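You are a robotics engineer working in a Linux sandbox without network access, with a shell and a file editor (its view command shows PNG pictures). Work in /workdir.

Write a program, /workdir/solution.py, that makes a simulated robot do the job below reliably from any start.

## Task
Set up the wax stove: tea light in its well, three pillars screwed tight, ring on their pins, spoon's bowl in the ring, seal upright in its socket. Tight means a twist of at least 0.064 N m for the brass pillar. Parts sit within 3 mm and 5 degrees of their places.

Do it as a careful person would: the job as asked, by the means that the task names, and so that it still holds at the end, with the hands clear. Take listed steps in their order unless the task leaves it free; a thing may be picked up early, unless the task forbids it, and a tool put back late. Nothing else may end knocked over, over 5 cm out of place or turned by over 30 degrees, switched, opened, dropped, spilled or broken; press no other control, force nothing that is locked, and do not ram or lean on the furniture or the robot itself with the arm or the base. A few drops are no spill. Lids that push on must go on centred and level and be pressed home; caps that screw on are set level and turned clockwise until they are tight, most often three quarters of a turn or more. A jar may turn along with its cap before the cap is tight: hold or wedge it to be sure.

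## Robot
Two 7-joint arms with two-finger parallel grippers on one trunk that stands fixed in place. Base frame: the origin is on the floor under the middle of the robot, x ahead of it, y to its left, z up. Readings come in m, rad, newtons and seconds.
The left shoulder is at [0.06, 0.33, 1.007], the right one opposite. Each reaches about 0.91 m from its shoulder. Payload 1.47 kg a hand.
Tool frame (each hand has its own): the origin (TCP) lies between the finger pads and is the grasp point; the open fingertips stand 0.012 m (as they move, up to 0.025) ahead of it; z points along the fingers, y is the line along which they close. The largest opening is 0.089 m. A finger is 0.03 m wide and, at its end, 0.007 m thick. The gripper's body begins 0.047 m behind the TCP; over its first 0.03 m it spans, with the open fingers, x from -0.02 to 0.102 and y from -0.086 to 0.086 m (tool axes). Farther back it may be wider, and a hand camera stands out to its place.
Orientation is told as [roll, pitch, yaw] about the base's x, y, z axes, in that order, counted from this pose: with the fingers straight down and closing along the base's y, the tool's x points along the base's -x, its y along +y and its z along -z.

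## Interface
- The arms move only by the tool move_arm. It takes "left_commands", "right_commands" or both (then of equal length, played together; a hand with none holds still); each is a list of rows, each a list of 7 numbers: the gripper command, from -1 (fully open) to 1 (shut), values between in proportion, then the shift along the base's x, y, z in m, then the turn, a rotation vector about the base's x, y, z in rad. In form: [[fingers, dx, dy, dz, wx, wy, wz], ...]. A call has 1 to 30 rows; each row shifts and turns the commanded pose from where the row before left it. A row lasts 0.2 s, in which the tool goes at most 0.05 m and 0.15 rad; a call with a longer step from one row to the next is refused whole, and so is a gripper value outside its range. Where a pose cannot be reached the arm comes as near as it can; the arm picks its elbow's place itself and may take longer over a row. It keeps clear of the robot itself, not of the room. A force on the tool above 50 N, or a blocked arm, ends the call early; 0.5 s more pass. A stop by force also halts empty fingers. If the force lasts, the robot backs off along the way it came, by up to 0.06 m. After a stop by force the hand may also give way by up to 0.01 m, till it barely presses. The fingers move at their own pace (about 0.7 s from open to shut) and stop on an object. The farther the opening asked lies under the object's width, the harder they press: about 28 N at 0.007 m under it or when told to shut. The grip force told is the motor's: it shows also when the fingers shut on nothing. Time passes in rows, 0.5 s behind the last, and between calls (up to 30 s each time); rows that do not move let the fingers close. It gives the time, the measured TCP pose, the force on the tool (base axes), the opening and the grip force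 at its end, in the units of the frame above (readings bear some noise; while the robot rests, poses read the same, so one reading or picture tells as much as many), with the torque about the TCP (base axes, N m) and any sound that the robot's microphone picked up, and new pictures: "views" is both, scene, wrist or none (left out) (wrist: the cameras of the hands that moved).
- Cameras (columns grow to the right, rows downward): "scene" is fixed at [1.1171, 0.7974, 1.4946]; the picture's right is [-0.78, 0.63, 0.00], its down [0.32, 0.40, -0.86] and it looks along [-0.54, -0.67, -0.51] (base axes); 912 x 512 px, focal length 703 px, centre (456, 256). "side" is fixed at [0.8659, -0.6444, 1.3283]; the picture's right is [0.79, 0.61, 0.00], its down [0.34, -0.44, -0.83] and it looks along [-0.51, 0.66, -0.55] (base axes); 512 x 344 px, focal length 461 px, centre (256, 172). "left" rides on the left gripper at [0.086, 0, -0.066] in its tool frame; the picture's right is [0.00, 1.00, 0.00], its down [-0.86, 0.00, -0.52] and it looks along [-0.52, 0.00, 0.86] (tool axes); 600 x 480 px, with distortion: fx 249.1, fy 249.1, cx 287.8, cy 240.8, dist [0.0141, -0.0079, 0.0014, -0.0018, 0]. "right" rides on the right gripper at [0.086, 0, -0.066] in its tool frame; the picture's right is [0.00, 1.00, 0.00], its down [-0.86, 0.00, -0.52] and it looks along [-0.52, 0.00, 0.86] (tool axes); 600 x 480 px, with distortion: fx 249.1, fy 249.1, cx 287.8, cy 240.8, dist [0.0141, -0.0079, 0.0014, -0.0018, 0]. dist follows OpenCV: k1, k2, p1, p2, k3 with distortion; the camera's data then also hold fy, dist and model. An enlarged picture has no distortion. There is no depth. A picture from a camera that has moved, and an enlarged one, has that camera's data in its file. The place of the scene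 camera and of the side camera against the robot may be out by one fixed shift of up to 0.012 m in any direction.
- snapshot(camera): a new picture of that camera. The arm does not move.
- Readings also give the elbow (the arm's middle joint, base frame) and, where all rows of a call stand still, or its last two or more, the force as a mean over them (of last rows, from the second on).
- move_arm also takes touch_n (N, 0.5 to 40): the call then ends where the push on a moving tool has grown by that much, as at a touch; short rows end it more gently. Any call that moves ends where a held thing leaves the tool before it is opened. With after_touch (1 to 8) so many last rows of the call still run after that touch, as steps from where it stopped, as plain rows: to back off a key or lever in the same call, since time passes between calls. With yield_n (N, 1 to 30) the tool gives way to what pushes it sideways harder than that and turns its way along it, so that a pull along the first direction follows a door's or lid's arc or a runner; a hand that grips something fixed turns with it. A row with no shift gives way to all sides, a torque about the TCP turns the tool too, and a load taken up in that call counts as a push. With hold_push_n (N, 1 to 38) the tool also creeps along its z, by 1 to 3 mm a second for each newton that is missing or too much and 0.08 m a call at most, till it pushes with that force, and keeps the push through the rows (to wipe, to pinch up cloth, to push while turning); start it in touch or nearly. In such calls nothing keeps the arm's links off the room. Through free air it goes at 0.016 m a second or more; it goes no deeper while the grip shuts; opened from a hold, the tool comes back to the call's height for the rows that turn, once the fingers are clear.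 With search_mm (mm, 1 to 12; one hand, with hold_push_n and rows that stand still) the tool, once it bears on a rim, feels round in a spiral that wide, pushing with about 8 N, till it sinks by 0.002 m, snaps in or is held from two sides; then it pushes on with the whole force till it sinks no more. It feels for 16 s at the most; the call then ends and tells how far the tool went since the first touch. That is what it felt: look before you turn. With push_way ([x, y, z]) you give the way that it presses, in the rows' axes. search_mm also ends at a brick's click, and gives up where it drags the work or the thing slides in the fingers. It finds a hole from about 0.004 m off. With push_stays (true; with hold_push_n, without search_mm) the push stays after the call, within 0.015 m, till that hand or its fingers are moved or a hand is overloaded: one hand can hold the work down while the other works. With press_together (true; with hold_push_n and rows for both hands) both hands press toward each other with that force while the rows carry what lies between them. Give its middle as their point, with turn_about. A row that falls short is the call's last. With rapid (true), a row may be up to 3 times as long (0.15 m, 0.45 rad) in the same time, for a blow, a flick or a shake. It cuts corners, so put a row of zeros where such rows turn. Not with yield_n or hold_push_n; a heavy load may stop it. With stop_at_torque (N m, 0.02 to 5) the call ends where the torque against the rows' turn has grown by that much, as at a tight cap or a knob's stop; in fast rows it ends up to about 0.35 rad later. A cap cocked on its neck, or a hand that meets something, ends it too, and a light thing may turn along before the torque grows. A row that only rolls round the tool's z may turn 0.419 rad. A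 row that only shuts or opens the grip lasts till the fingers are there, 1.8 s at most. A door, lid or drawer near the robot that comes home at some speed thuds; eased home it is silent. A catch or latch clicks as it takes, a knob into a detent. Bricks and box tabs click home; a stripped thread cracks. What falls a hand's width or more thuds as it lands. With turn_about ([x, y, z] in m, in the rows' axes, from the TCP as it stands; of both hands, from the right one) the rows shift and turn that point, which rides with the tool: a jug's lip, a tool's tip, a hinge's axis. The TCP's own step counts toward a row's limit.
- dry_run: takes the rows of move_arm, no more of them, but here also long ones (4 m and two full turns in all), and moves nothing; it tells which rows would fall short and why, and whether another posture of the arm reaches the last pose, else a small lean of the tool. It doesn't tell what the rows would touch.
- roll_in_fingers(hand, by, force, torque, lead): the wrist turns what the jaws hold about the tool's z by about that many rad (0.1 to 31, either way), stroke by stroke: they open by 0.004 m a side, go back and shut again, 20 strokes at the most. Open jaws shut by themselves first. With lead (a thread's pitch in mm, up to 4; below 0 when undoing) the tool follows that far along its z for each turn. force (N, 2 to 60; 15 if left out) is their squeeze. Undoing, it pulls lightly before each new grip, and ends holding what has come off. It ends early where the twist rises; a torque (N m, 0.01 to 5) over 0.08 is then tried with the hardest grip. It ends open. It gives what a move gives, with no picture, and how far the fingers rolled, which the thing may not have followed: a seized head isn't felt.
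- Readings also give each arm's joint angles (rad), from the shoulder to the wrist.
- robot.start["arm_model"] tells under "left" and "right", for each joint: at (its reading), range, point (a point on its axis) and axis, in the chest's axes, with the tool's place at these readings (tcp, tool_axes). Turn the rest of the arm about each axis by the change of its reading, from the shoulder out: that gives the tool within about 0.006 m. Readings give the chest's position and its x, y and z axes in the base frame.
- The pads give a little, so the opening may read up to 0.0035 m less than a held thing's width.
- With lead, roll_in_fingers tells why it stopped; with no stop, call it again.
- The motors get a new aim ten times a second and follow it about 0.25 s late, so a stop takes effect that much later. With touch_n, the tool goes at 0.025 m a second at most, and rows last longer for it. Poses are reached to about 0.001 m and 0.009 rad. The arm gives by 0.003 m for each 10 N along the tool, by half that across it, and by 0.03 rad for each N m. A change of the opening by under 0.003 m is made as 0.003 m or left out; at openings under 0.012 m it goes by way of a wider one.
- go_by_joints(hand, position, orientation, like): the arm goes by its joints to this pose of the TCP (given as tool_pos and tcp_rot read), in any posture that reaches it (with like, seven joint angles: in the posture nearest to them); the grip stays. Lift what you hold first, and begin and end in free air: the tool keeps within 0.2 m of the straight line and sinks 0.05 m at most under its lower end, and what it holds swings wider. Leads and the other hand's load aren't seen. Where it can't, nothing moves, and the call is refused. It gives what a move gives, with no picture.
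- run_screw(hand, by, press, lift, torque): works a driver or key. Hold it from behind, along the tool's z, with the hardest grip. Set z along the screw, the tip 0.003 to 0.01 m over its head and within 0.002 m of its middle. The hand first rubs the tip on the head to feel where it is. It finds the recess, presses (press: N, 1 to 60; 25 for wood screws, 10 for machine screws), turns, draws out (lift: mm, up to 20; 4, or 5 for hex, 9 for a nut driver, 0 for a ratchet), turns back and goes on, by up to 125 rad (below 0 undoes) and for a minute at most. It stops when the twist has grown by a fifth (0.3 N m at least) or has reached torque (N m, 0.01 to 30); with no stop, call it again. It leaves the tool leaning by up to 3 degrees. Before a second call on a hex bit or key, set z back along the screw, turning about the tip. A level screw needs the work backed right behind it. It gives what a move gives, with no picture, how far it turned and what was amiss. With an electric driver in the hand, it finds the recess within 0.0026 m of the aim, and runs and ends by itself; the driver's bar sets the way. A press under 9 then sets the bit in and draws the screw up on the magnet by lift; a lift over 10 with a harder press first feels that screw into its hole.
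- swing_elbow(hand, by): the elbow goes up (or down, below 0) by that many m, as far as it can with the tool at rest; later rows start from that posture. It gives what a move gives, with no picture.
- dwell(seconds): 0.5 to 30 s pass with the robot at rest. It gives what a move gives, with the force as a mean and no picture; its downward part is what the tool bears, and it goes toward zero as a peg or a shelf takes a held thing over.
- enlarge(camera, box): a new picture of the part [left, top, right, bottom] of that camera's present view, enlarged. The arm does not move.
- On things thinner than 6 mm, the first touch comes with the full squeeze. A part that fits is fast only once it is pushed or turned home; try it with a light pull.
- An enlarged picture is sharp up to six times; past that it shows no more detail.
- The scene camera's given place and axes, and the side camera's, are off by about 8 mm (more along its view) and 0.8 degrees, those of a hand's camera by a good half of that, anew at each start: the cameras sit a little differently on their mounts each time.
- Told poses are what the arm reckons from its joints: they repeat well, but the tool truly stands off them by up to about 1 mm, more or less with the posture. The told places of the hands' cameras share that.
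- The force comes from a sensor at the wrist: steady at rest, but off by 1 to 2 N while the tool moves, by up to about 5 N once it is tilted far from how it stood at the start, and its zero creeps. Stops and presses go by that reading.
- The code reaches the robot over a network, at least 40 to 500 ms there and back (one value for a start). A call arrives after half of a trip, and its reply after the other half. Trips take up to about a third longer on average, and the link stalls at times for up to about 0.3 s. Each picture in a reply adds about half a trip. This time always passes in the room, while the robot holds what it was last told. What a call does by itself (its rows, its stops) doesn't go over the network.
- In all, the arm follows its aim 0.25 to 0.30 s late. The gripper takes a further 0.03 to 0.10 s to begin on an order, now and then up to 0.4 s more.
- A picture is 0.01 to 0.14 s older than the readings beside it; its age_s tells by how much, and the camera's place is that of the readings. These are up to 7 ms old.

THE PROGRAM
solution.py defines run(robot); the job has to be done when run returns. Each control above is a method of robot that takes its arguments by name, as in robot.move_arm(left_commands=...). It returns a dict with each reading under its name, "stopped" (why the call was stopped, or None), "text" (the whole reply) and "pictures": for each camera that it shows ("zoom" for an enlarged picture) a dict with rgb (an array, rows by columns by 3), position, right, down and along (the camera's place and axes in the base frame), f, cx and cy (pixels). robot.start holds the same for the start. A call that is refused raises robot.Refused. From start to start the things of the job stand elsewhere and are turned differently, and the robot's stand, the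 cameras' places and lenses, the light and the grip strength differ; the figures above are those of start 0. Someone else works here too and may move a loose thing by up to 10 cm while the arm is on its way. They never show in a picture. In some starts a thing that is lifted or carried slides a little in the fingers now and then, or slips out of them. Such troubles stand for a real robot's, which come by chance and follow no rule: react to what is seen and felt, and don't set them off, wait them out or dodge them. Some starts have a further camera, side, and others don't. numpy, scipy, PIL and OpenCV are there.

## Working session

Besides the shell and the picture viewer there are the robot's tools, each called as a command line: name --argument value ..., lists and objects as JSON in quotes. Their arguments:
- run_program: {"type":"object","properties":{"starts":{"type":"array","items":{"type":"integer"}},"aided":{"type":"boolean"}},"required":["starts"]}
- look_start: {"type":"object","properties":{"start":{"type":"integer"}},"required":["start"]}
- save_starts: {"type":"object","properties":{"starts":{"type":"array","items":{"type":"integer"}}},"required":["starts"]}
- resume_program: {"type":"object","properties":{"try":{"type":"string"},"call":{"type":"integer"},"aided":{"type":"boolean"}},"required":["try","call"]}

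Start 0 reads:
t: 0.0
left_tool_pos: [0.3808, 0.0911, 1.0595]
left_tcp_rot: [0.0, 0.0, 0.0]
left_contact_force: [0.0, 0.0, 0.0]
left_torque: [0.0, 0.0, 0.0]
left_finger_gap: 0.0889
left_gripper_force: 0.1
left_joint angles: [0.873, -0.276, -0.201, 2.054, -0.056, 1.358, -2.452]
left_elbow: [0.0489, 0.36, 1.3031]
right_tool_pos: [0.3408, -0.1928, 1.1129]
right_tcp_rot: [0.0, 0.0, 0.0]
right_contact_force: [0.0, 0.0, 0.0]
right_torque: [0.0, 0.0, 0.0]
right_finger_gap: 0.0889
right_gripper_force: 0.0
right_joint angles: [1.044, -0.607, -0.396, 2.115, -0.222, 1.597, -2.435]
right_elbow: [0.0131, -0.45, 1.2752]
chest position: [-0.0002, -0.0002, 1.007]
chest axes: [[1.0, -0.0002, 0.0], [0.0002, 1.0, 0.0], [0.0, 0.0, 1.0]]
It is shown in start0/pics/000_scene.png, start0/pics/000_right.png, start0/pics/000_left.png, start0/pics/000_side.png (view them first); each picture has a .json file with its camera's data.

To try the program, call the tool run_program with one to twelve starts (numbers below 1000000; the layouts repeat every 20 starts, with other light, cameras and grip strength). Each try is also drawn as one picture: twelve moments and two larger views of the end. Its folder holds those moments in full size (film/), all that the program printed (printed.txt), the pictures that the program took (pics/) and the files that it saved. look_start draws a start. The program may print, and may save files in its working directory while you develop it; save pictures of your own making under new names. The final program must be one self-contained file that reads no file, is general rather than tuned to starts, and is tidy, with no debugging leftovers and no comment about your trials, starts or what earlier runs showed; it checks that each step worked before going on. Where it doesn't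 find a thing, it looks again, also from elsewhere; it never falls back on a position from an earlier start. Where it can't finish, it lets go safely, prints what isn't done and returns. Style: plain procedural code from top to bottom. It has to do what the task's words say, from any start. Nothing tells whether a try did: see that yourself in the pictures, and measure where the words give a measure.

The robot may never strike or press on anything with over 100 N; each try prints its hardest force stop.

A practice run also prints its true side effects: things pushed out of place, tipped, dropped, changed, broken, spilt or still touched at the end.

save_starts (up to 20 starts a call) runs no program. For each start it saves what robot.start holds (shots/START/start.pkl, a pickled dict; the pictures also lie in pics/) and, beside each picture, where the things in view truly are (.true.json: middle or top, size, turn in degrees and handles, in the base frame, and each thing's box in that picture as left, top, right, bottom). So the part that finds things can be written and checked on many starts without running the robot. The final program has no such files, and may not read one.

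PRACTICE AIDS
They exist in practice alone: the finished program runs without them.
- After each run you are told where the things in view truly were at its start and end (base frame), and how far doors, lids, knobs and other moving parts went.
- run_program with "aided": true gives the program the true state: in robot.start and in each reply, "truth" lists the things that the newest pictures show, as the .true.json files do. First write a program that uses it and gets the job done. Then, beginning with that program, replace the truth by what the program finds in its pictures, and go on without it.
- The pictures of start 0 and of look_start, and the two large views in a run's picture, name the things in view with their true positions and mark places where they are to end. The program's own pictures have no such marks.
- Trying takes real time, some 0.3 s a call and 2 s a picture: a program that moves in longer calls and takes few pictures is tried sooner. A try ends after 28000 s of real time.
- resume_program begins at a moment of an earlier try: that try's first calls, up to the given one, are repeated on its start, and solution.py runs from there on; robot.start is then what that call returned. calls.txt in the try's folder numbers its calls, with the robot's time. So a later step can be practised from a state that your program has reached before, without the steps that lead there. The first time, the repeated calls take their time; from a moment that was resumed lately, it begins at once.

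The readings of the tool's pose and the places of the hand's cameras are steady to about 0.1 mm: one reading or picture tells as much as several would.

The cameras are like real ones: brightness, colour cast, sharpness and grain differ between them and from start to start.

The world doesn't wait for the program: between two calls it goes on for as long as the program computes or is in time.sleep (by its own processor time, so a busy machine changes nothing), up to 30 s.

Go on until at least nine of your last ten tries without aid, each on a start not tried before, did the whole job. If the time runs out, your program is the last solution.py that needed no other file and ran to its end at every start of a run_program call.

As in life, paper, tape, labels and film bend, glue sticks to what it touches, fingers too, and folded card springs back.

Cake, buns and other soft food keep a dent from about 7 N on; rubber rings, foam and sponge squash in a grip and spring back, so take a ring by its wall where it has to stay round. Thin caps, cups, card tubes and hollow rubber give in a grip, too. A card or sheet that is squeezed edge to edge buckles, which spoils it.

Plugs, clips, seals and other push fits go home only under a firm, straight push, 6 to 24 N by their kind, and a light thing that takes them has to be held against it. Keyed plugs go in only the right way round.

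```bash
cd /workdir; ls -laR . | head -50; cat start0/pics/*.json; nproc; free -g; python3 -V; pip list 2>/dev/null
```

```text
.:
total 16
drwxr-xr-x  4 agent agent 4096 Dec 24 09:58 .
drwxr-xr-x 22 root  root  4096 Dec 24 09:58 ..
drwxr-xr-x  2 agent agent 4096 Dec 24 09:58 pics
drwxr-xr-x  3 agent agent 4096 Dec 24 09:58 start0

./pics:
total 8
drwxr-xr-x 2 agent agent 4096 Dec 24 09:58 .
drwxr-xr-x 4 agent agent 4096 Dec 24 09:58 ..

./start0:
total 12
drwxr-xr-x 3 agent agent 4096 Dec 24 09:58 .
drwxr-xr-x 4 agent agent 4096 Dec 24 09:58 ..
drwxr-xr-x 2 agent agent 4096 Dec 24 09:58 pics

./start0/pics:
total 1804
drwxr-xr-x 2 agent agent   4096 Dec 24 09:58 .
drwxr-xr-x 3 agent agent   4096 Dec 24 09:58 ..
-rw-r--r-- 1 agent agent    273 Jan  1  1970 000_left.json
-rw-r--r-- 1 agent agent 336594 Jan  1  1970 000_left.png
-rw-r--r-- 1 agent agent    277 Jan  1  1970 000_right.json
-rw-r--r-- 1 agent agent 390437 Jan  1  1970 000_right.png
-rw-r--r-- 1 agent agent    197 Jan  1  1970 000_scene.json
-rw-r--r-- 1 agent agent 767501 Jan  1  1970 000_scene.png
-rw-r--r-- 1 agent agent    197 Jan  1  1970 000_side.json
-rw-r--r-- 1 agent agent 318745 Jan  1  1970 000_side.png
{"position": [0.2936, 0.092, 1.1255], "right": [-0.0002, 1.0, -0.0004], "down": [0.856, 0.0003, 0.5172], "along": [0.5172, -0.0003, -0.856], "f": 249.1, "cx": 287.8, "cy": 240.8, "fy": 249.1, "dist": [0.0141, -0.0079, 0.0014, -0.0018, 0], "model": "radial", "age_s": 0.024}{"position": [0.2559, -0.1917, 1.1799], "right": [-0.0003, 1.0, -0.0005], "down": [0.8559, 0.0004, 0.5172], "along": [0.5172, -0.0002, -0.8559], "f": 249.1, "cx": 287.8, "cy": 240.8, "fy": 249.1, "dist": [0.0141, -0.0079, 0.0014, -0.0018, 0], "model": "radial", "age_s": 0.027}{"position": [1.1171, 0.7974, 1.4946], "right": [-0.7759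, 0.6308, 0.0], "down": [0.3237, 0.3982, -0.8583], "along": [-0.5414, -0.666, -0.5131], "f": 703.4, "cx": 456.0, "cy": 256.0, "age_s": 0.045}{"position": [0.8659, -0.6444, 1.3283], "right": [0.7941, 0.6078, 0.0], "down": [0.3368, -0.4401, -0.8324], "along": [-0.5059, 0.661, -0.5542], "f": 461.1, "cx": 256.0, "cy": 172.0, "age_s": 0.035}2
               total        used        free      shared  buff/cache   available
Mem:               3           0           3           0           0           3
Swap:              0           0           0
Python 3.13.15
```

View /workdir/start0/pics/000_scene.png

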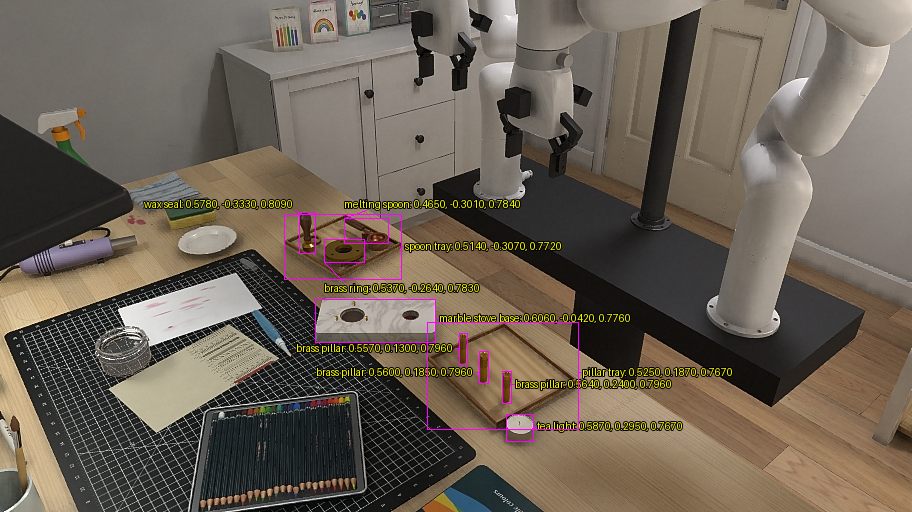

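View /workdir/start0/pics/000_right.png

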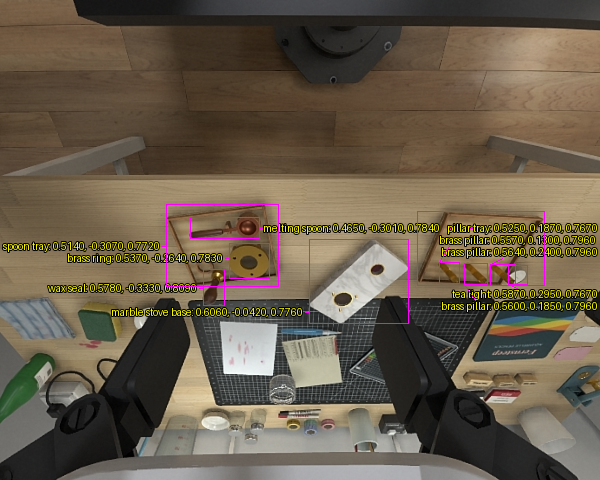

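View /workdir/start0/pics/000_left.png

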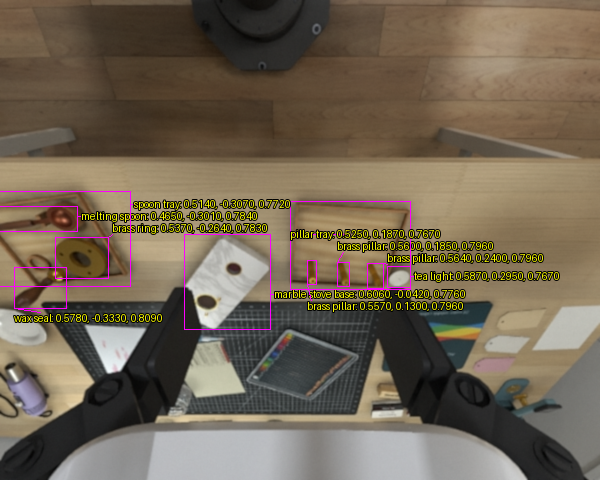

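View /workdir/start0/pics/000_side.png

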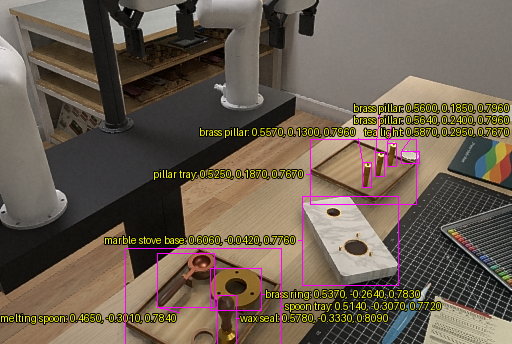

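save_starts --starts '[0,1,2,3,4,5,6,7,8,9,10,11,12,13,14,15,16,17,18,19]'

```text
shots/0: start.pkl, pics/000_scene.true.json, pics/000_right.true.json, pics/000_left.true.json, pics/000_side.true.json
shots/1: start.pkl, pics/000_scene.true.json, pics/000_right.true.json, pics/000_left.true.json, pics/000_side.true.json
shots/2: start.pkl, pics/000_scene.true.json, pics/000_right.true.json, pics/000_left.true.json, pics/000_side.true.json
shots/3: start.pkl, pics/000_scene.true.json, pics/000_right.true.json, pics/000_left.true.json, pics/000_side.true.json
shots/4: start.pkl, pics/000_scene.true.json, pics/000_right.true.json, pics/000_left.true.json, pics/000_side.true.json
shots/5: start.pkl, pics/000_scene.true.json, pics/000_right.true.json, pics/000_left.true.json, pics/000_side.true.json
shots/6: start.pkl, pics/000_scene.true.json, pics/000_right.true.json, pics/000_left.true.json, pics/000_side.true.json
shots/7: start.pkl, pics/000_scene.true.json, pics/000_right.true.json, pics/000_left.true.json, pics/000_side.true.json
shots/8: start.pkl, pics/000_scene.true.json, pics/000_right.true.json, pics/000_left.true.json, pics/000_side.true.json
shots/9: start.pkl, pics/000_scene.true.json, pics/000_right.true.json, pics/000_left.true.json, pics/000_side.true.json
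shots/10: start.pkl, pics/000_scene.true.json, pics/000_right.true.json, pics/000_left.true.json, pics/000_side.true.json
shots/11: start.pkl, pics/000_scene.true.json, pics/000_right.true.json, pics/000_left.true.json, pics/000_side.true.json
shots/12: start.pkl, pics/000_scene.true.json, pics/000_right.true.json, pics/000_left.true.json, pics/000_side.true.json
shots/13: start.pkl, pics/000_scene.true.json, pics/000_right.true.json, pics/000_left.true.json, pics/000_side.true.json
shots/14: start.pkl, pics/000_scene.true.json, pics/000_right.true.json, pics/000_left.true.json, pics/000_side.true.json
shots/15: start.pkl, pics/000_scene.true.json, pics/000_right.true.json, pics/000_left.true.json, pics/000_side.true.json
shots/16: start.pkl, pics/000_scene.true.json, pics/000_right.true.json, pics/000_left.true.json, pics/000_side.true.json
shots/17: start.pkl, pics/000_scene.true.json, pics/000_right.true.json, pics/000_left.true.json, pics/000_side.true.json
shots/18: start.pkl, pics/000_scene.true.json, pics/000_right.true.json, pics/000_left.true.json, pics/000_side.true.json
shots/19: start.pkl, pics/000_scene.true.json, pics/000_right.true.json, pics/000_left.true.json, pics/000_side.true.json
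```

```bash
cd /workdir; ls shots/0 shots/0/pics; cat shots/0/pics/000_scene.true.json; echo; python3 -c "
import pickle
d=pickle.load(open('shots/0/start.pkl','rb'))
for k,v in d.items():
    if k!='pictures': print(k, v)
for k,v in d['pictures'].items(): print(k, {a:(b if a!='rgb' else b.shape) for a,b in v.items()})
"; python3 -c "
import numpy, scipy, cv2, PIL; print(numpy.__version__, scipy.__version__, cv2.__version__, PIL.__version__)
try:
    import matplotlib; print('mpl')
except Exception as e: print(e)
"
```

```text
shots/0:
pics
start.pkl

shots/0/pics:
000_left.json
000_left.png
000_left.true.json
000_right.json
000_right.png
000_right.true.json
000_scene.json
000_scene.png
000_scene.true.json
000_side.json
000_side.png
000_side.true.json
{"time_s": 0.0, "things": [{"name": "marble stove base", "centre": [0.606, -0.042, 0.776], "size": [0.2, 0.1, 0.03], "yaw": 142.0, "tilt": 1, "foot_top_z": [0.759, 0.793], "box": [315, 299, 435, 342]}, {"name": "tea light", "centre": [0.587, 0.295, 0.767], "size": [0.038, 0.038, 0.016], "yaw": -77.0, "tilt": 0, "foot_top_z": [0.759, 0.776], "box": [506, 414, 533, 441]}, {"name": "brass ring", "centre": [0.537, -0.264, 0.783], "size": [0.077, 0.077, 0.007], "yaw": -82.0, "tilt": 0, "foot_top_z": [0.779, 0.786], "box": [324, 239, 364, 262]}, {"name": "melting spoon", "centre": [0.465, -0.301, 0.784], "size": [0.127, 0.042, 0.022], "yaw": -82.0, "tilt": 0, "foot_top_z": [0.773, 0.795], "box": [344, 218, 388, 243]}, {"name": "wax seal", "centre": [0.578, -0.333, 0.809], "size": [0.025, 0.025, 0.084], "yaw": 131.0, "tilt": 0, "foot_top_z": [0.767, 0.851], "box": [299, 212, 315, 253]}, {"name": "brass pillar", "centre": [0.564, 0.24, 0.796], "size": [0.012, 0.012, 0.056], "yaw": -93.0, "tilt": 0, "foot_top_z": [0.767, 0.824], "box":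 [502, 371, 511, 403]}, {"name": "brass pillar", "centre": [0.56, 0.185, 0.796], "size": [0.012, 0.012, 0.056], "yaw": -93.0, "tilt": 0, "foot_top_z": [0.767, 0.824], "box": [479, 351, 488, 383]}, {"name": "brass pillar", "centre": [0.557, 0.13, 0.796], "size": [0.012, 0.012, 0.056], "yaw": -93.0, "tilt": 0, "foot_top_z": [0.767, 0.824], "box": [459, 333, 467, 364]}, {"name": "pillar tray", "centre": [0.525, 0.187, 0.767], "size": [0.18, 0.16, 0.016], "yaw": -93.0, "tilt": 0, "foot_top_z": [0.759, 0.775], "box": [427, 322, 578, 429]}, {"name": "spoon tray", "centre": [0.514, -0.307, 0.772], "size": [0.18, 0.16, 0.026], "yaw": -82.0, "tilt": 0, "foot_top_z": [0.759, 0.785], "box": [284, 214, 401, 279]}]}
stopped None
text t: 0.0
left_tool_pos: [0.3808, 0.0911, 1.0595]
left_tcp_rot: [0.0, 0.0, 0.0]
left_contact_force: [0.0, 0.0, 0.0]
left_torque: [0.0, 0.0, 0.0]
left_finger_gap: 0.0889
left_gripper_force: 0.1
left_joint angles: [0.873, -0.276, -0.201, 2.054, -0.056, 1.358, -2.452]
left_elbow: [0.0489, 0.36, 1.3031]
right_tool_pos: [0.3408, -0.1928, 1.1129]
right_tcp_rot: [0.0, 0.0, 0.0]
right_contact_force: [0.0, 0.0, 0.0]
right_torque: [0.0, 0.0, 0.0]
right_finger_gap: 0.0889
right_gripper_force: 0.0
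right_joint angles: [1.044, -0.607, -0.396, 2.115, -0.222, 1.597, -2.435]
right_elbow: [0.0131, -0.45, 1.2752]
chest position: [-0.0002, -0.0002, 1.007]
chest axes: [[1.0, -0.0002, 0.0], [0.0002, 1.0, 0.0], [0.0, 0.0, 1.0]]
t 0.0
left_tool_pos [0.3808, 0.0911, 1.0595]
left_tcp_rot [0.0, 0.0, 0.0]
left_contact_force [0.0, 0.0, 0.0]
left_torque [0.0, 0.0, 0.0]
left_finger_gap 0.0889
left_gripper_force 0.1
left_joint angles [0.873, -0.276, -0.201, 2.054, -0.056, 1.358, -2.452]
left_elbow [0.0489, 0.36, 1.3031]
right_tool_pos [0.3408, -0.1928, 1.1129]
right_tcp_rot [0.0, 0.0, 0.0]
right_contact_force [0.0, 0.0, 0.0]
right_torque [0.0, 0.0, 0.0]
right_finger_gap 0.0889
right_gripper_force 0.0
right_joint angles [1.044, -0.607, -0.396, 2.115, -0.222, 1.597, -2.435]
right_elbow [0.0131, -0.45, 1.2752]
chest position [-0.0002, -0.0002, 1.007]
chest axes [[1.0, -0.0002, 0.0], [0.0002, 1.0, 0.0], [0.0, 0.0, 1.0]]
arm_model {'left': {'at': [0.87232, -0.27559, -0.20141, 2.05408, -0.05585, 1.35787, -2.45149], 'range': [[-3.05433, 3.05433], [-2.02458, 2.05949], [-3.05433, 3.05433], [-0.05236, 3.15905], [-3.05433, 3.05433], [-1.65806, 3.10669], [-3.05433, 3.05433]], 'point': [[0.06, 0.33, 0.0], [0.06, 0.33, 0.0], [0.0087, 0.391, 0.2819], [0.0486, 0.3599, 0.2959], [0.3221, 0.1397, 0.2993], [0.3221, 0.1397, 0.2993], [0.3808, 0.0913, 0.2023]], 'axis': [[0.0, 0.0, -1.0], [0.7659, 0.643, 0.0], [0.1749, -0.2084, -0.9623], [0.6266, 0.7775, -0.0544], [-0.7538, 0.6223, 0.2111], [0.6366, 0.7712, 0.0002], [-0.0003, 0.0, 1.0]], 'slides': [False, False, False, False, False, False, False], 'tcp': [0.3808, 0.0913, 0.0525], 'tool_axes': [[-1.0, 0.0, -0.0003], [0.0, 1.0, 0.0], [0.0003, 0.0, -1.0]]}, 'right': {'at': [1.04318, -0.60755, -0.39549, 2.11499, -0.22183, 1.59628, -2.43421], 'range': [[-3.05433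, 3.05433], [-2.02458, 2.05949], [-3.05433, 3.05433], [-0.05236, 3.15905], [-3.05433, 3.05433], [-1.65806, 3.10669], [-3.05433, 3.05433]], 'point': [[0.06, -0.33, 0.0], [0.06, -0.33, 0.0], [-0.0242, -0.4745, 0.2406], [0.0133, -0.4503, 0.2682], [0.2832, -0.2421, 0.3526], [0.2832, -0.2421, 0.3526], [0.341, -0.1927, 0.2556]], 'axis': [[0.0, 0.0, 1.0], [-0.864, 0.5034, 0.0], [-0.2874, -0.4932, 0.8211], [-0.6381, 0.7379, 0.2199], [0.7599, 0.6495, 0.0256], [-0.6497, 0.7602, 0.0], [0.0001, 0.0, -1.0]], 'slides': [False, False, False, False, False, False, False], 'tcp': [0.341, -0.1927, 0.1058], 'tool_axes': [[-1.0, 0.0001, -0.0001], [0.0001, 1.0, 0.0], [0.0001, 0.0, -1.0]]}}
scene {'position': array([1.1171, 0.7974, 1.4946]), 'right': array([-0.7759,  0.6308,  0.    ]), 'down': array([ 0.3237,  0.3982, -0.8583]), 'along': array([-0.5414, -0.666 , -0.5131]), 'f': 703.4, 'cx': 456.0, 'cy': 256.0, 'age_s': 0.045, 'rgb': (512, 912, 3)}
right {'position': array([ 0.2559, -0.1917,  1.1799]), 'right': array([-3.e-04,  1.e+00, -5.e-04]), 'down': array([8.559e-01, 4.000e-04, 5.172e-01]), 'along': array([ 5.172e-01, -2.000e-04, -8.559e-01]), 'f': 249.1, 'cx': 287.8, 'cy': 240.8, 'fy': 249.1, 'dist': array([ 0.0141, -0.0079,  0.0014, -0.0018,  0.    ]), 'model': 'radial', 'age_s': 0.027, 'rgb': (480, 600, 3)}
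left {'position': array([0.2936, 0.092 , 1.1255]), 'right': array([-2.e-04,  1.e+00, -4.e-04]), 'down': array([8.560e-01, 3.000e-04, 5.172e-01]), 'along': array([ 5.172e-01, -3.000e-04, -8.560e-01]), 'f': 249.1, 'cx': 287.8, 'cy': 240.8, 'fy': 249.1, 'dist': array([ 0.0141, -0.0079,  0.0014, -0.0018,  0.    ]), 'model': 'radial', 'age_s': 0.024, 'rgb': (480, 600, 3)}
side {'position': array([ 0.8659, -0.6444,  1.3283]), 'right': array([0.7941, 0.6078, 0.    ]), 'down': array([ 0.3368, -0.4401, -0.8324]), 'along': array([-0.5059,  0.661 , -0.5542]), 'f': 461.1, 'cx': 256.0, 'cy': 172.0, 'age_s': 0.035, 'rgb': (344, 512, 3)}
2.3.5 1.16.1 4.12.0 12.3.0
No module named 'matplotlib'
```

look_start --start 1

```text
t: 0.0
left_tool_pos: [0.4564, 0.0768, 1.0484]
left_tcp_rot: [0.0, 0.0, 0.0]
left_contact_force: [0.0, 0.0, 0.0]
left_torque: [0.0, 0.0, 0.0]
left_finger_gap: 0.0888
left_gripper_force: 0.0
left_joint angles: [0.49, -0.031, 0.077, 1.843, 0.003, 1.33, -2.576]
left_elbow: [0.0958, 0.306, 1.302]
right_tool_pos: [0.3946, -0.2413, 1.0457]
right_tcp_rot: [-0.002, 0.0, -0.002]
right_contact_force: [0.0, 0.0, 0.0]
right_torque: [0.0, 0.0, 0.0]
right_finger_gap: 0.0888
right_gripper_force: 0.0
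right_joint angles: [1.314, -0.705, -0.77, 2.22, -0.471, 1.482, -2.417]
right_elbow: [0.0541, -0.495, 1.2551]
chest position: [-0.0, -0.0002, 1.0071]
chest axes: [[1.0, -0.0002, 0.0], [0.0002, 1.0, 0.0], [0.0, 0.0, 1.0]]
pictures: runs/002_start1/pics/000_scene.png, runs/002_start1/pics/000_right.png, runs/002_start1/pics/000_left.png, runs/002_start1/pics/000_side.png
```

```bash
cd /workdir; mkdir -p dev; cat > dev/truth.py <<'E'
import json,pickle,glob
for s in range(20):
    d=pickle.load(open(f'shots/{s}/start.pkl','rb'))
    T={}
    for f in glob.glob(f'shots/{s}/pics/*.true.json'):
        for t in json.load(open(f))['things']:
            T[(t['name'],tuple(t['centre']))]=t
    print('==',s,list(d['pictures']),d['left_tool_pos'],d['right_tool_pos'],d['chest position'], d['pictures']['scene']['position'], d['pictures']['left']['f'])
    for k in sorted(T):
        t=T[k]; print('  ',t['name'],t['centre'],t['size'],t['yaw'],t['tilt'],t['foot_top_z'],{a:b for a,b in t.items() if a not in ('name','centre','size','yaw','tilt','foot_top_z','box')} or '')
E
python3 dev/truth.py
```

```text
== 0 ['scene', 'right', 'left', 'side'] [0.3808, 0.0911, 1.0595] [0.3408, -0.1928, 1.1129] [-0.0002, -0.0002, 1.007] [1.1171 0.7974 1.4946] 249.1
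   brass pillar [0.557, 0.13, 0.796] [0.012, 0.012, 0.056] -93.0 0 [0.767, 0.824] 
   brass pillar [0.56, 0.185, 0.796] [0.012, 0.012, 0.056] -93.0 0 [0.767, 0.824] 
   brass pillar [0.564, 0.24, 0.796] [0.012, 0.012, 0.056] -93.0 0 [0.767, 0.824] 
   brass ring [0.537, -0.264, 0.783] [0.077, 0.077, 0.007] -82.0 0 [0.779, 0.786] 
   marble stove base [0.606, -0.042, 0.776] [0.2, 0.1, 0.03] 142.0 1 [0.759, 0.793] 
   melting spoon [0.465, -0.301, 0.784] [0.127, 0.042, 0.022] -82.0 0 [0.773, 0.795] 
   pillar tray [0.525, 0.187, 0.767] [0.18, 0.16, 0.016] -93.0 0 [0.759, 0.775] 
   spoon tray [0.514, -0.307, 0.772] [0.18, 0.16, 0.026] -82.0 0 [0.759, 0.785] 
   tea light [0.587, 0.295, 0.767] [0.038, 0.038, 0.016] -77.0 0 [0.759, 0.776] 
   wax seal [0.578, -0.333, 0.809] [0.025, 0.025, 0.084] 131.0 0 [0.767, 0.851] 
== 1 ['scene', 'right', 'left', 'side'] [0.4564, 0.0768, 1.0484] [0.3946, -0.2413, 1.0457] [-0.0, -0.0002, 1.0071] [ 0.716  -0.5598  1.5715] 249.1
   brass pillar [0.685, 0.122, 0.796] [0.012, 0.012, 0.056] -95.0 0 [0.767, 0.824] 
   brass pillar [0.689, 0.177, 0.796] [0.012, 0.012, 0.056] -95.0 0 [0.767, 0.824] 
   brass pillar [0.694, 0.232, 0.796] [0.012, 0.012, 0.056] -95.0 0 [0.767, 0.824] 
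   brass ring [0.669, -0.272, 0.783] [0.077, 0.077, 0.007] -90.0 0 [0.779, 0.786] 
   marble stove base [0.627, -0.05, 0.774] [0.2, 0.1, 0.03] -47.0 0 [0.759, 0.789] 
   melting spoon [0.536, -0.35, 0.776] [0.127, 0.042, 0.022] 136.0 15 [0.749, 0.803] 
   pillar tray [0.655, 0.18, 0.767] [0.18, 0.16, 0.016] -95.0 0 [0.759, 0.775] 
   spoon tray [0.642, -0.312, 0.772] [0.18, 0.16, 0.026] -90.0 0 [0.759, 0.785] 
   tea light [0.541, 0.19, 0.768] [0.038, 0.038, 0.016] 151.0 0 [0.759, 0.776] 
   wax seal [0.649, -0.358, 0.809] [0.025, 0.025, 0.084] 141.0 0 [0.767, 0.851] 
== 2 ['scene', 'right', 'left', 'side'] [0.3991, 0.2353, 1.0578] [0.4441, -0.1307, 1.0515] [0.0, 0.0001, 1.0069] [0.8148 0.3771 1.5843] 249.1
   brass pillar [0.506, 0.303, 0.796] [0.012, 0.012, 0.056] -104.0 0 [0.767, 0.824] 
   brass pillar [0.52, 0.357, 0.796] [0.012, 0.012, 0.056] -104.0 0 [0.767, 0.824] 
   brass pillar [0.533, 0.41, 0.796] [0.012, 0.012, 0.056] -104.0 0 [0.767, 0.824] 
   brass ring [0.533, -0.048, 0.783] [0.077, 0.077, 0.007] -93.0 0 [0.779, 0.786] 
   brush cap [0.65, -0.207, 0.768] [0.016, 0.013, 0.045] 10.0 91 [0.758, 0.778] 
   marble stove base [0.46, 0.138, 0.774] [0.2, 0.1, 0.03] 12.0 0 [0.759, 0.789] 
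   melting spoon [0.425, -0.079, 0.783] [0.127, 0.042, 0.022] 85.0 5 [0.766, 0.8] 
   mixing saucer [0.675, -0.34, 0.768] [0.116, 0.116, 0.017] -90.0 0 [0.759, 0.777] 
   pillar tray [0.486, 0.365, 0.767] [0.18, 0.16, 0.016] -104.0 0 [0.759, 0.775] 
   spoon tray [0.502, -0.087, 0.772] [0.18, 0.16, 0.026] -93.0 0 [0.759, 0.785] 
   tea light [0.447, 0.309, 0.775] [0.038, 0.038, 0.016] 156.0 0 [0.767, 0.783] 
   water brush [0.712, 0.022, 0.769] [0.012, 0.016, 0.155] -89.0 90 [0.762, 0.775] 
   wax seal [0.562, -0.229, 0.801] [0.025, 0.025, 0.084] 176.0 0 [0.759, 0.843] 
== 3 ['scene', 'right', 'left', 'side'] [0.5428, 0.3659, 1.0201] [0.4464, -0.1216, 1.0522] [-0.0, -0.0001, 1.0071] [ 0.5791 -0.5906  1.4293] 249.1
   brass pillar [0.555, 0.439, 0.796] [0.012, 0.012, 0.056] -75.0 0 [0.767, 0.824] 
   brass pillar [0.569, 0.386, 0.796] [0.012, 0.012, 0.056] -75.0 0 [0.767, 0.824] 
   brass pillar [0.584, 0.333, 0.796] [0.012, 0.012, 0.056] -75.0 0 [0.767, 0.824] 
   brass ring [0.551, -0.064, 0.783] [0.077, 0.077, 0.007] -99.0 0 [0.779, 0.786] 
   cherry pencil [0.817, 0.297, 0.769] [0.172, 0.008, 0.008] -119.0 0 [0.765, 0.772] 
   lemon pencil [0.788, 0.314, 0.769] [0.174, 0.008, 0.008] -119.0 0 [0.765, 0.772] 
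   magenta pencil [0.824, 0.293, 0.769] [0.171, 0.008, 0.008] -119.0 0 [0.765, 0.772] 
   marble stove base [0.536, 0.13, 0.774] [0.2, 0.1, 0.03] -161.0 0 [0.759, 0.789] 
   melting spoon [0.416, -0.151, 0.773] [0.127, 0.042, 0.022] 175.0 8 [0.752, 0.793] 
   orange pencil [0.802, 0.305, 0.769] [0.172, 0.008, 0.008] -119.0 0 [0.765, 0.772] 
   pillar tray [0.536, 0.377, 0.767] [0.18, 0.16, 0.016] -75.0 0 [0.759, 0.775] 
   scarlet pencil [0.809, 0.301, 0.769] [0.171, 0.008, 0.008] -119.0 0 [0.765, 0.772] 
   spoon tray [0.517, -0.099, 0.772] [0.18, 0.16, 0.026] -99.0 0 [0.759, 0.785] 
   tea light [0.526, 0.347, 0.775] [0.038, 0.038, 0.016] 62.0 0 [0.767, 0.783] 
   wax seal [0.574, -0.239, 0.801] [0.025, 0.025, 0.084] -153.0 0 [0.759, 0.843] 
   yellow pencil [0.795, 0.309, 0.769] [0.173, 0.008, 0.008] -119.0 0 [0.765, 0.772] 
== 4 ['scene', 'right', 'left', 'side'] [0.4667, 0.221, 1.0158] [0.41, -0.2147, 1.0498] [-0.0001, -0.0001, 1.0069] [ 0.7986 -0.5144  1.4839] 249.1
   brass pillar [0.593, 0.265, 0.796] [0.012, 0.012, 0.056] -108.0 0 [0.767, 0.824] 
   brass pillar [0.61, 0.317, 0.796] [0.012, 0.012, 0.056] -108.0 0 [0.767, 0.824] 
   brass pillar [0.627, 0.369, 0.796] [0.012, 0.012, 0.056] -108.0 0 [0.767, 0.824] 
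   brass ring [0.608, -0.144, 0.783] [0.077, 0.077, 0.007] -92.0 0 [0.779, 0.786] 
   brush cap [0.75, -0.257, 0.768] [0.016, 0.013, 0.045] 10.0 91 [0.758, 0.778] 
   lemon pencil [0.838, 0.264, 0.769] [0.174, 0.008, 0.008] -119.0 0 [0.765, 0.772] 
   marble stove base [0.609, 0.052, 0.774] [0.2, 0.1, 0.03] -95.0 0 [0.759, 0.789] 
   melting spoon [0.494, -0.11, 0.767] [0.127, 0.042, 0.022] -100.0 5 [0.75, 0.784] 
   pillar tray [0.577, 0.328, 0.767] [0.18, 0.16, 0.016] -108.0 0 [0.759, 0.775] 
   spoon tray [0.578, -0.183, 0.772] [0.18, 0.16, 0.026] -92.0 0 [0.759, 0.785] 
   tea light [0.553, 0.387, 0.775] [0.038, 0.038, 0.016] 42.0 0 [0.767, 0.783] 
   wax seal [0.558, -0.287, 0.801] [0.025, 0.025, 0.084] 68.0 0 [0.759, 0.843] 
== 5 ['scene', 'right', 'left', 'side'] [0.4317, 0.1674, 1.018] [0.4167, -0.2023, 1.0264] [-0.0, -0.0001, 1.0069] [0.9229 0.292  1.6057] 249.1
   brass pillar [0.599, 0.289, 0.796] [0.012, 0.012, 0.056] -82.0 0 [0.767, 0.824] 
   brass pillar [0.607, 0.234, 0.796] [0.012, 0.012, 0.056] -82.0 0 [0.767, 0.824] 
   brass pillar [0.614, 0.18, 0.796] [0.012, 0.012, 0.056] -82.0 0 [0.767, 0.824] 
   brass ring [0.583, -0.155, 0.783] [0.077, 0.077, 0.007] -80.0 0 [0.779, 0.786] 
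   brush cap [0.75, -0.307, 0.768] [0.016, 0.013, 0.045] 10.0 91 [0.758, 0.778] 
   marble stove base [0.576, 0.025, 0.774] [0.2, 0.1, 0.03] -15.0 0 [0.759, 0.789] 
   melting spoon [0.528, -0.331, 0.776] [0.127, 0.042, 0.022] -89.0 15 [0.749, 0.804] 
   pillar tray [0.572, 0.23, 0.767] [0.18, 0.16, 0.016] -82.0 0 [0.759, 0.775] 
   spoon tray [0.563, -0.199, 0.772] [0.18, 0.16, 0.026] -80.0 0 [0.759, 0.785] 
   tea light [0.689, 0.284, 0.768] [0.038, 0.038, 0.016] 172.0 0 [0.759, 0.776] 
   wax seal [0.6, -0.344, 0.801] [0.025, 0.025, 0.084] -151.0 0 [0.759, 0.843] 
== 6 ['scene', 'right', 'left', 'side'] [0.4003, 0.2323, 1.096] [0.3876, -0.055, 1.0556] [-0.0002, 0.0, 1.0071] [ 0.6831 -0.304   1.5778] 249.1
   brass pillar [0.503, 0.399, 0.796] [0.012, 0.012, 0.056] -76.0 0 [0.767, 0.824] 
   brass pillar [0.517, 0.346, 0.796] [0.012, 0.012, 0.056] -76.0 0 [0.767, 0.824] 
   brass pillar [0.53, 0.292, 0.796] [0.012, 0.012, 0.056] -76.0 0 [0.767, 0.824] 
   brass ring [0.519, -0.06, 0.783] [0.077, 0.077, 0.007] -84.0 0 [0.779, 0.786] 
   brush cap [0.65, -0.207, 0.768] [0.016, 0.013, 0.045] 10.0 91 [0.758, 0.778] 
   marble stove base [0.543, 0.142, 0.776] [0.2, 0.1, 0.03] -8.0 1 [0.759, 0.793] 
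   melting spoon [0.435, -0.182, 0.776] [0.127, 0.042, 0.022] -18.0 8 [0.756, 0.796] 
   pillar tray [0.483, 0.337, 0.767] [0.18, 0.16, 0.016] -76.0 0 [0.759, 0.775] 
   spoon tray [0.495, -0.103, 0.772] [0.18, 0.16, 0.026] -84.0 0 [0.759, 0.785] 
   tea light [0.468, 0.358, 0.775] [0.038, 0.038, 0.016] 26.0 0 [0.767, 0.783] 
   water brush [0.712, 0.023, 0.769] [0.012, 0.016, 0.155] -126.0 90 [0.762, 0.775] 
   wax seal [0.456, -0.104, 0.809] [0.025, 0.025, 0.084] -73.0 0 [0.767, 0.851] 
== 7 ['scene', 'right', 'left', 'side'] [0.4599, 0.2089, 1.0402] [0.3751, -0.1133, 1.0791] [-0.0001, 0.0001, 1.0071] [ 1.0186 -0.1908  1.5205] 249.1
   brass pillar [0.612, 0.366, 0.796] [0.012, 0.012, 0.056] -88.0 0 [0.767, 0.824] 
   brass pillar [0.615, 0.311, 0.796] [0.012, 0.012, 0.056] -88.0 0 [0.767, 0.824] 
   brass pillar [0.617, 0.256, 0.796] [0.012, 0.012, 0.056] -88.0 0 [0.767, 0.824] 
   brass ring [0.618, -0.145, 0.783] [0.077, 0.077, 0.007] -90.0 0 [0.779, 0.786] 
   marble stove base [0.585, 0.052, 0.774] [0.2, 0.1, 0.03] 129.0 0 [0.759, 0.789] 
   melting spoon [0.491, -0.21, 0.767] [0.127, 0.042, 0.022] 94.0 15 [0.745, 0.789] 
   pillar tray [0.58, 0.31, 0.767] [0.18, 0.16, 0.016] -88.0 0 [0.759, 0.775] 
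   spoon tray [0.59, -0.185, 0.772] [0.18, 0.16, 0.026] -90.0 0 [0.759, 0.785] 
   tea light [0.558, 0.371, 0.775] [0.038, 0.038, 0.016] 144.0 0 [0.767, 0.783] 
   wax seal [0.689, -0.193, 0.801] [0.025, 0.025, 0.084] 57.0 0 [0.759, 0.843] 
== 8 ['scene', 'right', 'left', 'side'] [0.4665, 0.2283, 1.0203] [0.4124, -0.2083, 1.0849] [-0.0001, -0.0, 1.007] [0.7323 0.4376 1.5988] 249.1
   brass pillar [0.597, 0.209, 0.796] [0.012, 0.012, 0.056] -91.0 0 [0.767, 0.824] 
   brass pillar [0.598, 0.264, 0.796] [0.012, 0.012, 0.056] -91.0 0 [0.767, 0.824] 
   brass pillar [0.599, 0.319, 0.796] [0.012, 0.012, 0.056] -91.0 0 [0.767, 0.824] 
   brass ring [0.572, -0.162, 0.783] [0.077, 0.077, 0.007] -91.0 0 [0.779, 0.786] 
   brush cap [0.7, -0.257, 0.768] [0.016, 0.013, 0.045] 10.0 91 [0.758, 0.778] 
   cherry pencil [0.817, 0.247, 0.769] [0.172, 0.008, 0.008] -119.0 0 [0.765, 0.772] 
   lemon pencil [0.788, 0.264, 0.769] [0.174, 0.008, 0.008] -119.0 0 [0.765, 0.772] 
   marble stove base [0.633, 0.015, 0.776] [0.2, 0.1, 0.03] 178.0 1 [0.759, 0.793] 
   melting spoon [0.57, -0.283, 0.779] [0.127, 0.042, 0.022] -145.0 11 [0.76, 0.798] 
   orange pencil [0.802, 0.255, 0.769] [0.172, 0.008, 0.008] -119.0 0 [0.765, 0.772] 
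   pillar tray [0.563, 0.265, 0.767] [0.18, 0.16, 0.016] -91.0 0 [0.759, 0.775] 
   scarlet pencil [0.809, 0.251, 0.769] [0.171, 0.008, 0.008] -119.0 0 [0.765, 0.772] 
   spoon tray [0.543, -0.201, 0.772] [0.18, 0.16, 0.026] -91.0 0 [0.759, 0.785] 
   tea light [0.505, 0.237, 0.775] [0.038, 0.038, 0.016] 157.0 0 [0.767, 0.783] 
   wax seal [0.419, -0.173, 0.801] [0.025, 0.025, 0.084] 134.0 0 [0.759, 0.843] 
   yellow pencil [0.795, 0.259, 0.769] [0.173, 0.008, 0.008] -119.0 0 [0.765, 0.772] 
== 9 ['scene', 'right', 'left', 'side'] [0.4359, 0.1561, 1.0456] [0.4639, -0.208, 1.0239] [0.0001, 0.0001, 1.007] [0.8282 0.2894 1.5819] 249.1
   brass pillar [0.529, 0.315, 0.796] [0.012, 0.012, 0.056] -64.0 0 [0.767, 0.824] 
   brass pillar [0.553, 0.265, 0.796] [0.012, 0.012, 0.056] -64.0 0 [0.767, 0.824] 
   brass pillar [0.577, 0.216, 0.796] [0.012, 0.012, 0.056] -64.0 0 [0.767, 0.824] 
   brass ring [0.538, -0.198, 0.783] [0.077, 0.077, 0.007] -86.0 0 [0.779, 0.786] 
   brush cap [0.7, -0.307, 0.768] [0.016, 0.013, 0.045] 10.0 91 [0.758, 0.778] 
   marble stove base [0.613, -0.022, 0.776] [0.2, 0.1, 0.03] -95.0 2 [0.759, 0.793] 
   melting spoon [0.464, -0.23, 0.784] [0.127, 0.042, 0.022] -86.0 0 [0.773, 0.795] 
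   mixing saucer [0.725, -0.44, 0.768] [0.116, 0.116, 0.017] -90.0 0 [0.759, 0.777] 
   pillar tray [0.522, 0.25, 0.767] [0.18, 0.16, 0.016] -64.0 0 [0.759, 0.775] 
   spoon tray [0.513, -0.239, 0.772] [0.18, 0.16, 0.026] -86.0 0 [0.759, 0.785] 
   tea light [0.481, 0.248, 0.775] [0.038, 0.038, 0.016] -55.0 0 [0.767, 0.783] 
   water brush [0.762, -0.078, 0.769] [0.012, 0.016, 0.155] -128.0 90 [0.762, 0.775] 
   wax seal [0.634, -0.202, 0.801] [0.025, 0.025, 0.084] -119.0 0 [0.759, 0.843] 
== 10 ['scene', 'right', 'left', 'side'] [0.3995, 0.234, 1.0776] [0.4437, -0.1295, 1.0394] [0.0, 0.0001, 1.007] [0.9973 0.4868 1.3493] 249.1
   brass pillar [0.525, 0.291, 0.796] [0.012, 0.012, 0.056] -96.0 0 [0.767, 0.824] 
   brass pillar [0.53, 0.345, 0.796] [0.012, 0.012, 0.056] -96.0 0 [0.767, 0.824] 
   brass pillar [0.536, 0.4, 0.796] [0.012, 0.012, 0.056] -96.0 0 [0.767, 0.824] 
   brass ring [0.54, -0.076, 0.783] [0.077, 0.077, 0.007] -89.0 0 [0.779, 0.786] 
   brush cap [0.65, -0.207, 0.768] [0.016, 0.013, 0.045] 10.0 91 [0.758, 0.778] 
   marble stove base [0.481, 0.08, 0.774] [0.2, 0.1, 0.03] -154.0 0 [0.759, 0.789] 
   melting spoon [0.464, -0.104, 0.784] [0.127, 0.042, 0.022] -89.0 0 [0.773, 0.795] 
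   mixing saucer [0.675, -0.34, 0.768] [0.116, 0.116, 0.017] -90.0 0 [0.759, 0.777] 
   pillar tray [0.495, 0.349, 0.767] [0.18, 0.16, 0.016] -96.0 0 [0.759, 0.775] Traceback (most recent call last):
  File "/workdir/dev/truth.py", line 10, in <module>
    t=T[k]; print('  ',t['name'],t['centre'],t['size'],t['yaw'],t['tilt'],t['foot_top_z'],{a:b for a,b in t.items() if a not in ('name','centre','size','yaw','tilt','foot_top_z','box')} or '')
                                             ~^^^^^^^^
KeyError: 'size'
```

```bash
cd /workdir; python3 -c "
from PIL import Image
for k in range(2):
    W=Image.new('RGB',(912*2,512*5))
    for i in range(10):
        W.paste(Image.open(f'shots/{k*10+i}/pics/000_scene.png'),((i%2)*912,(i//2)*512))
    W.save(f'dev/m{k}.png')
"
```

```text
(no output)
```

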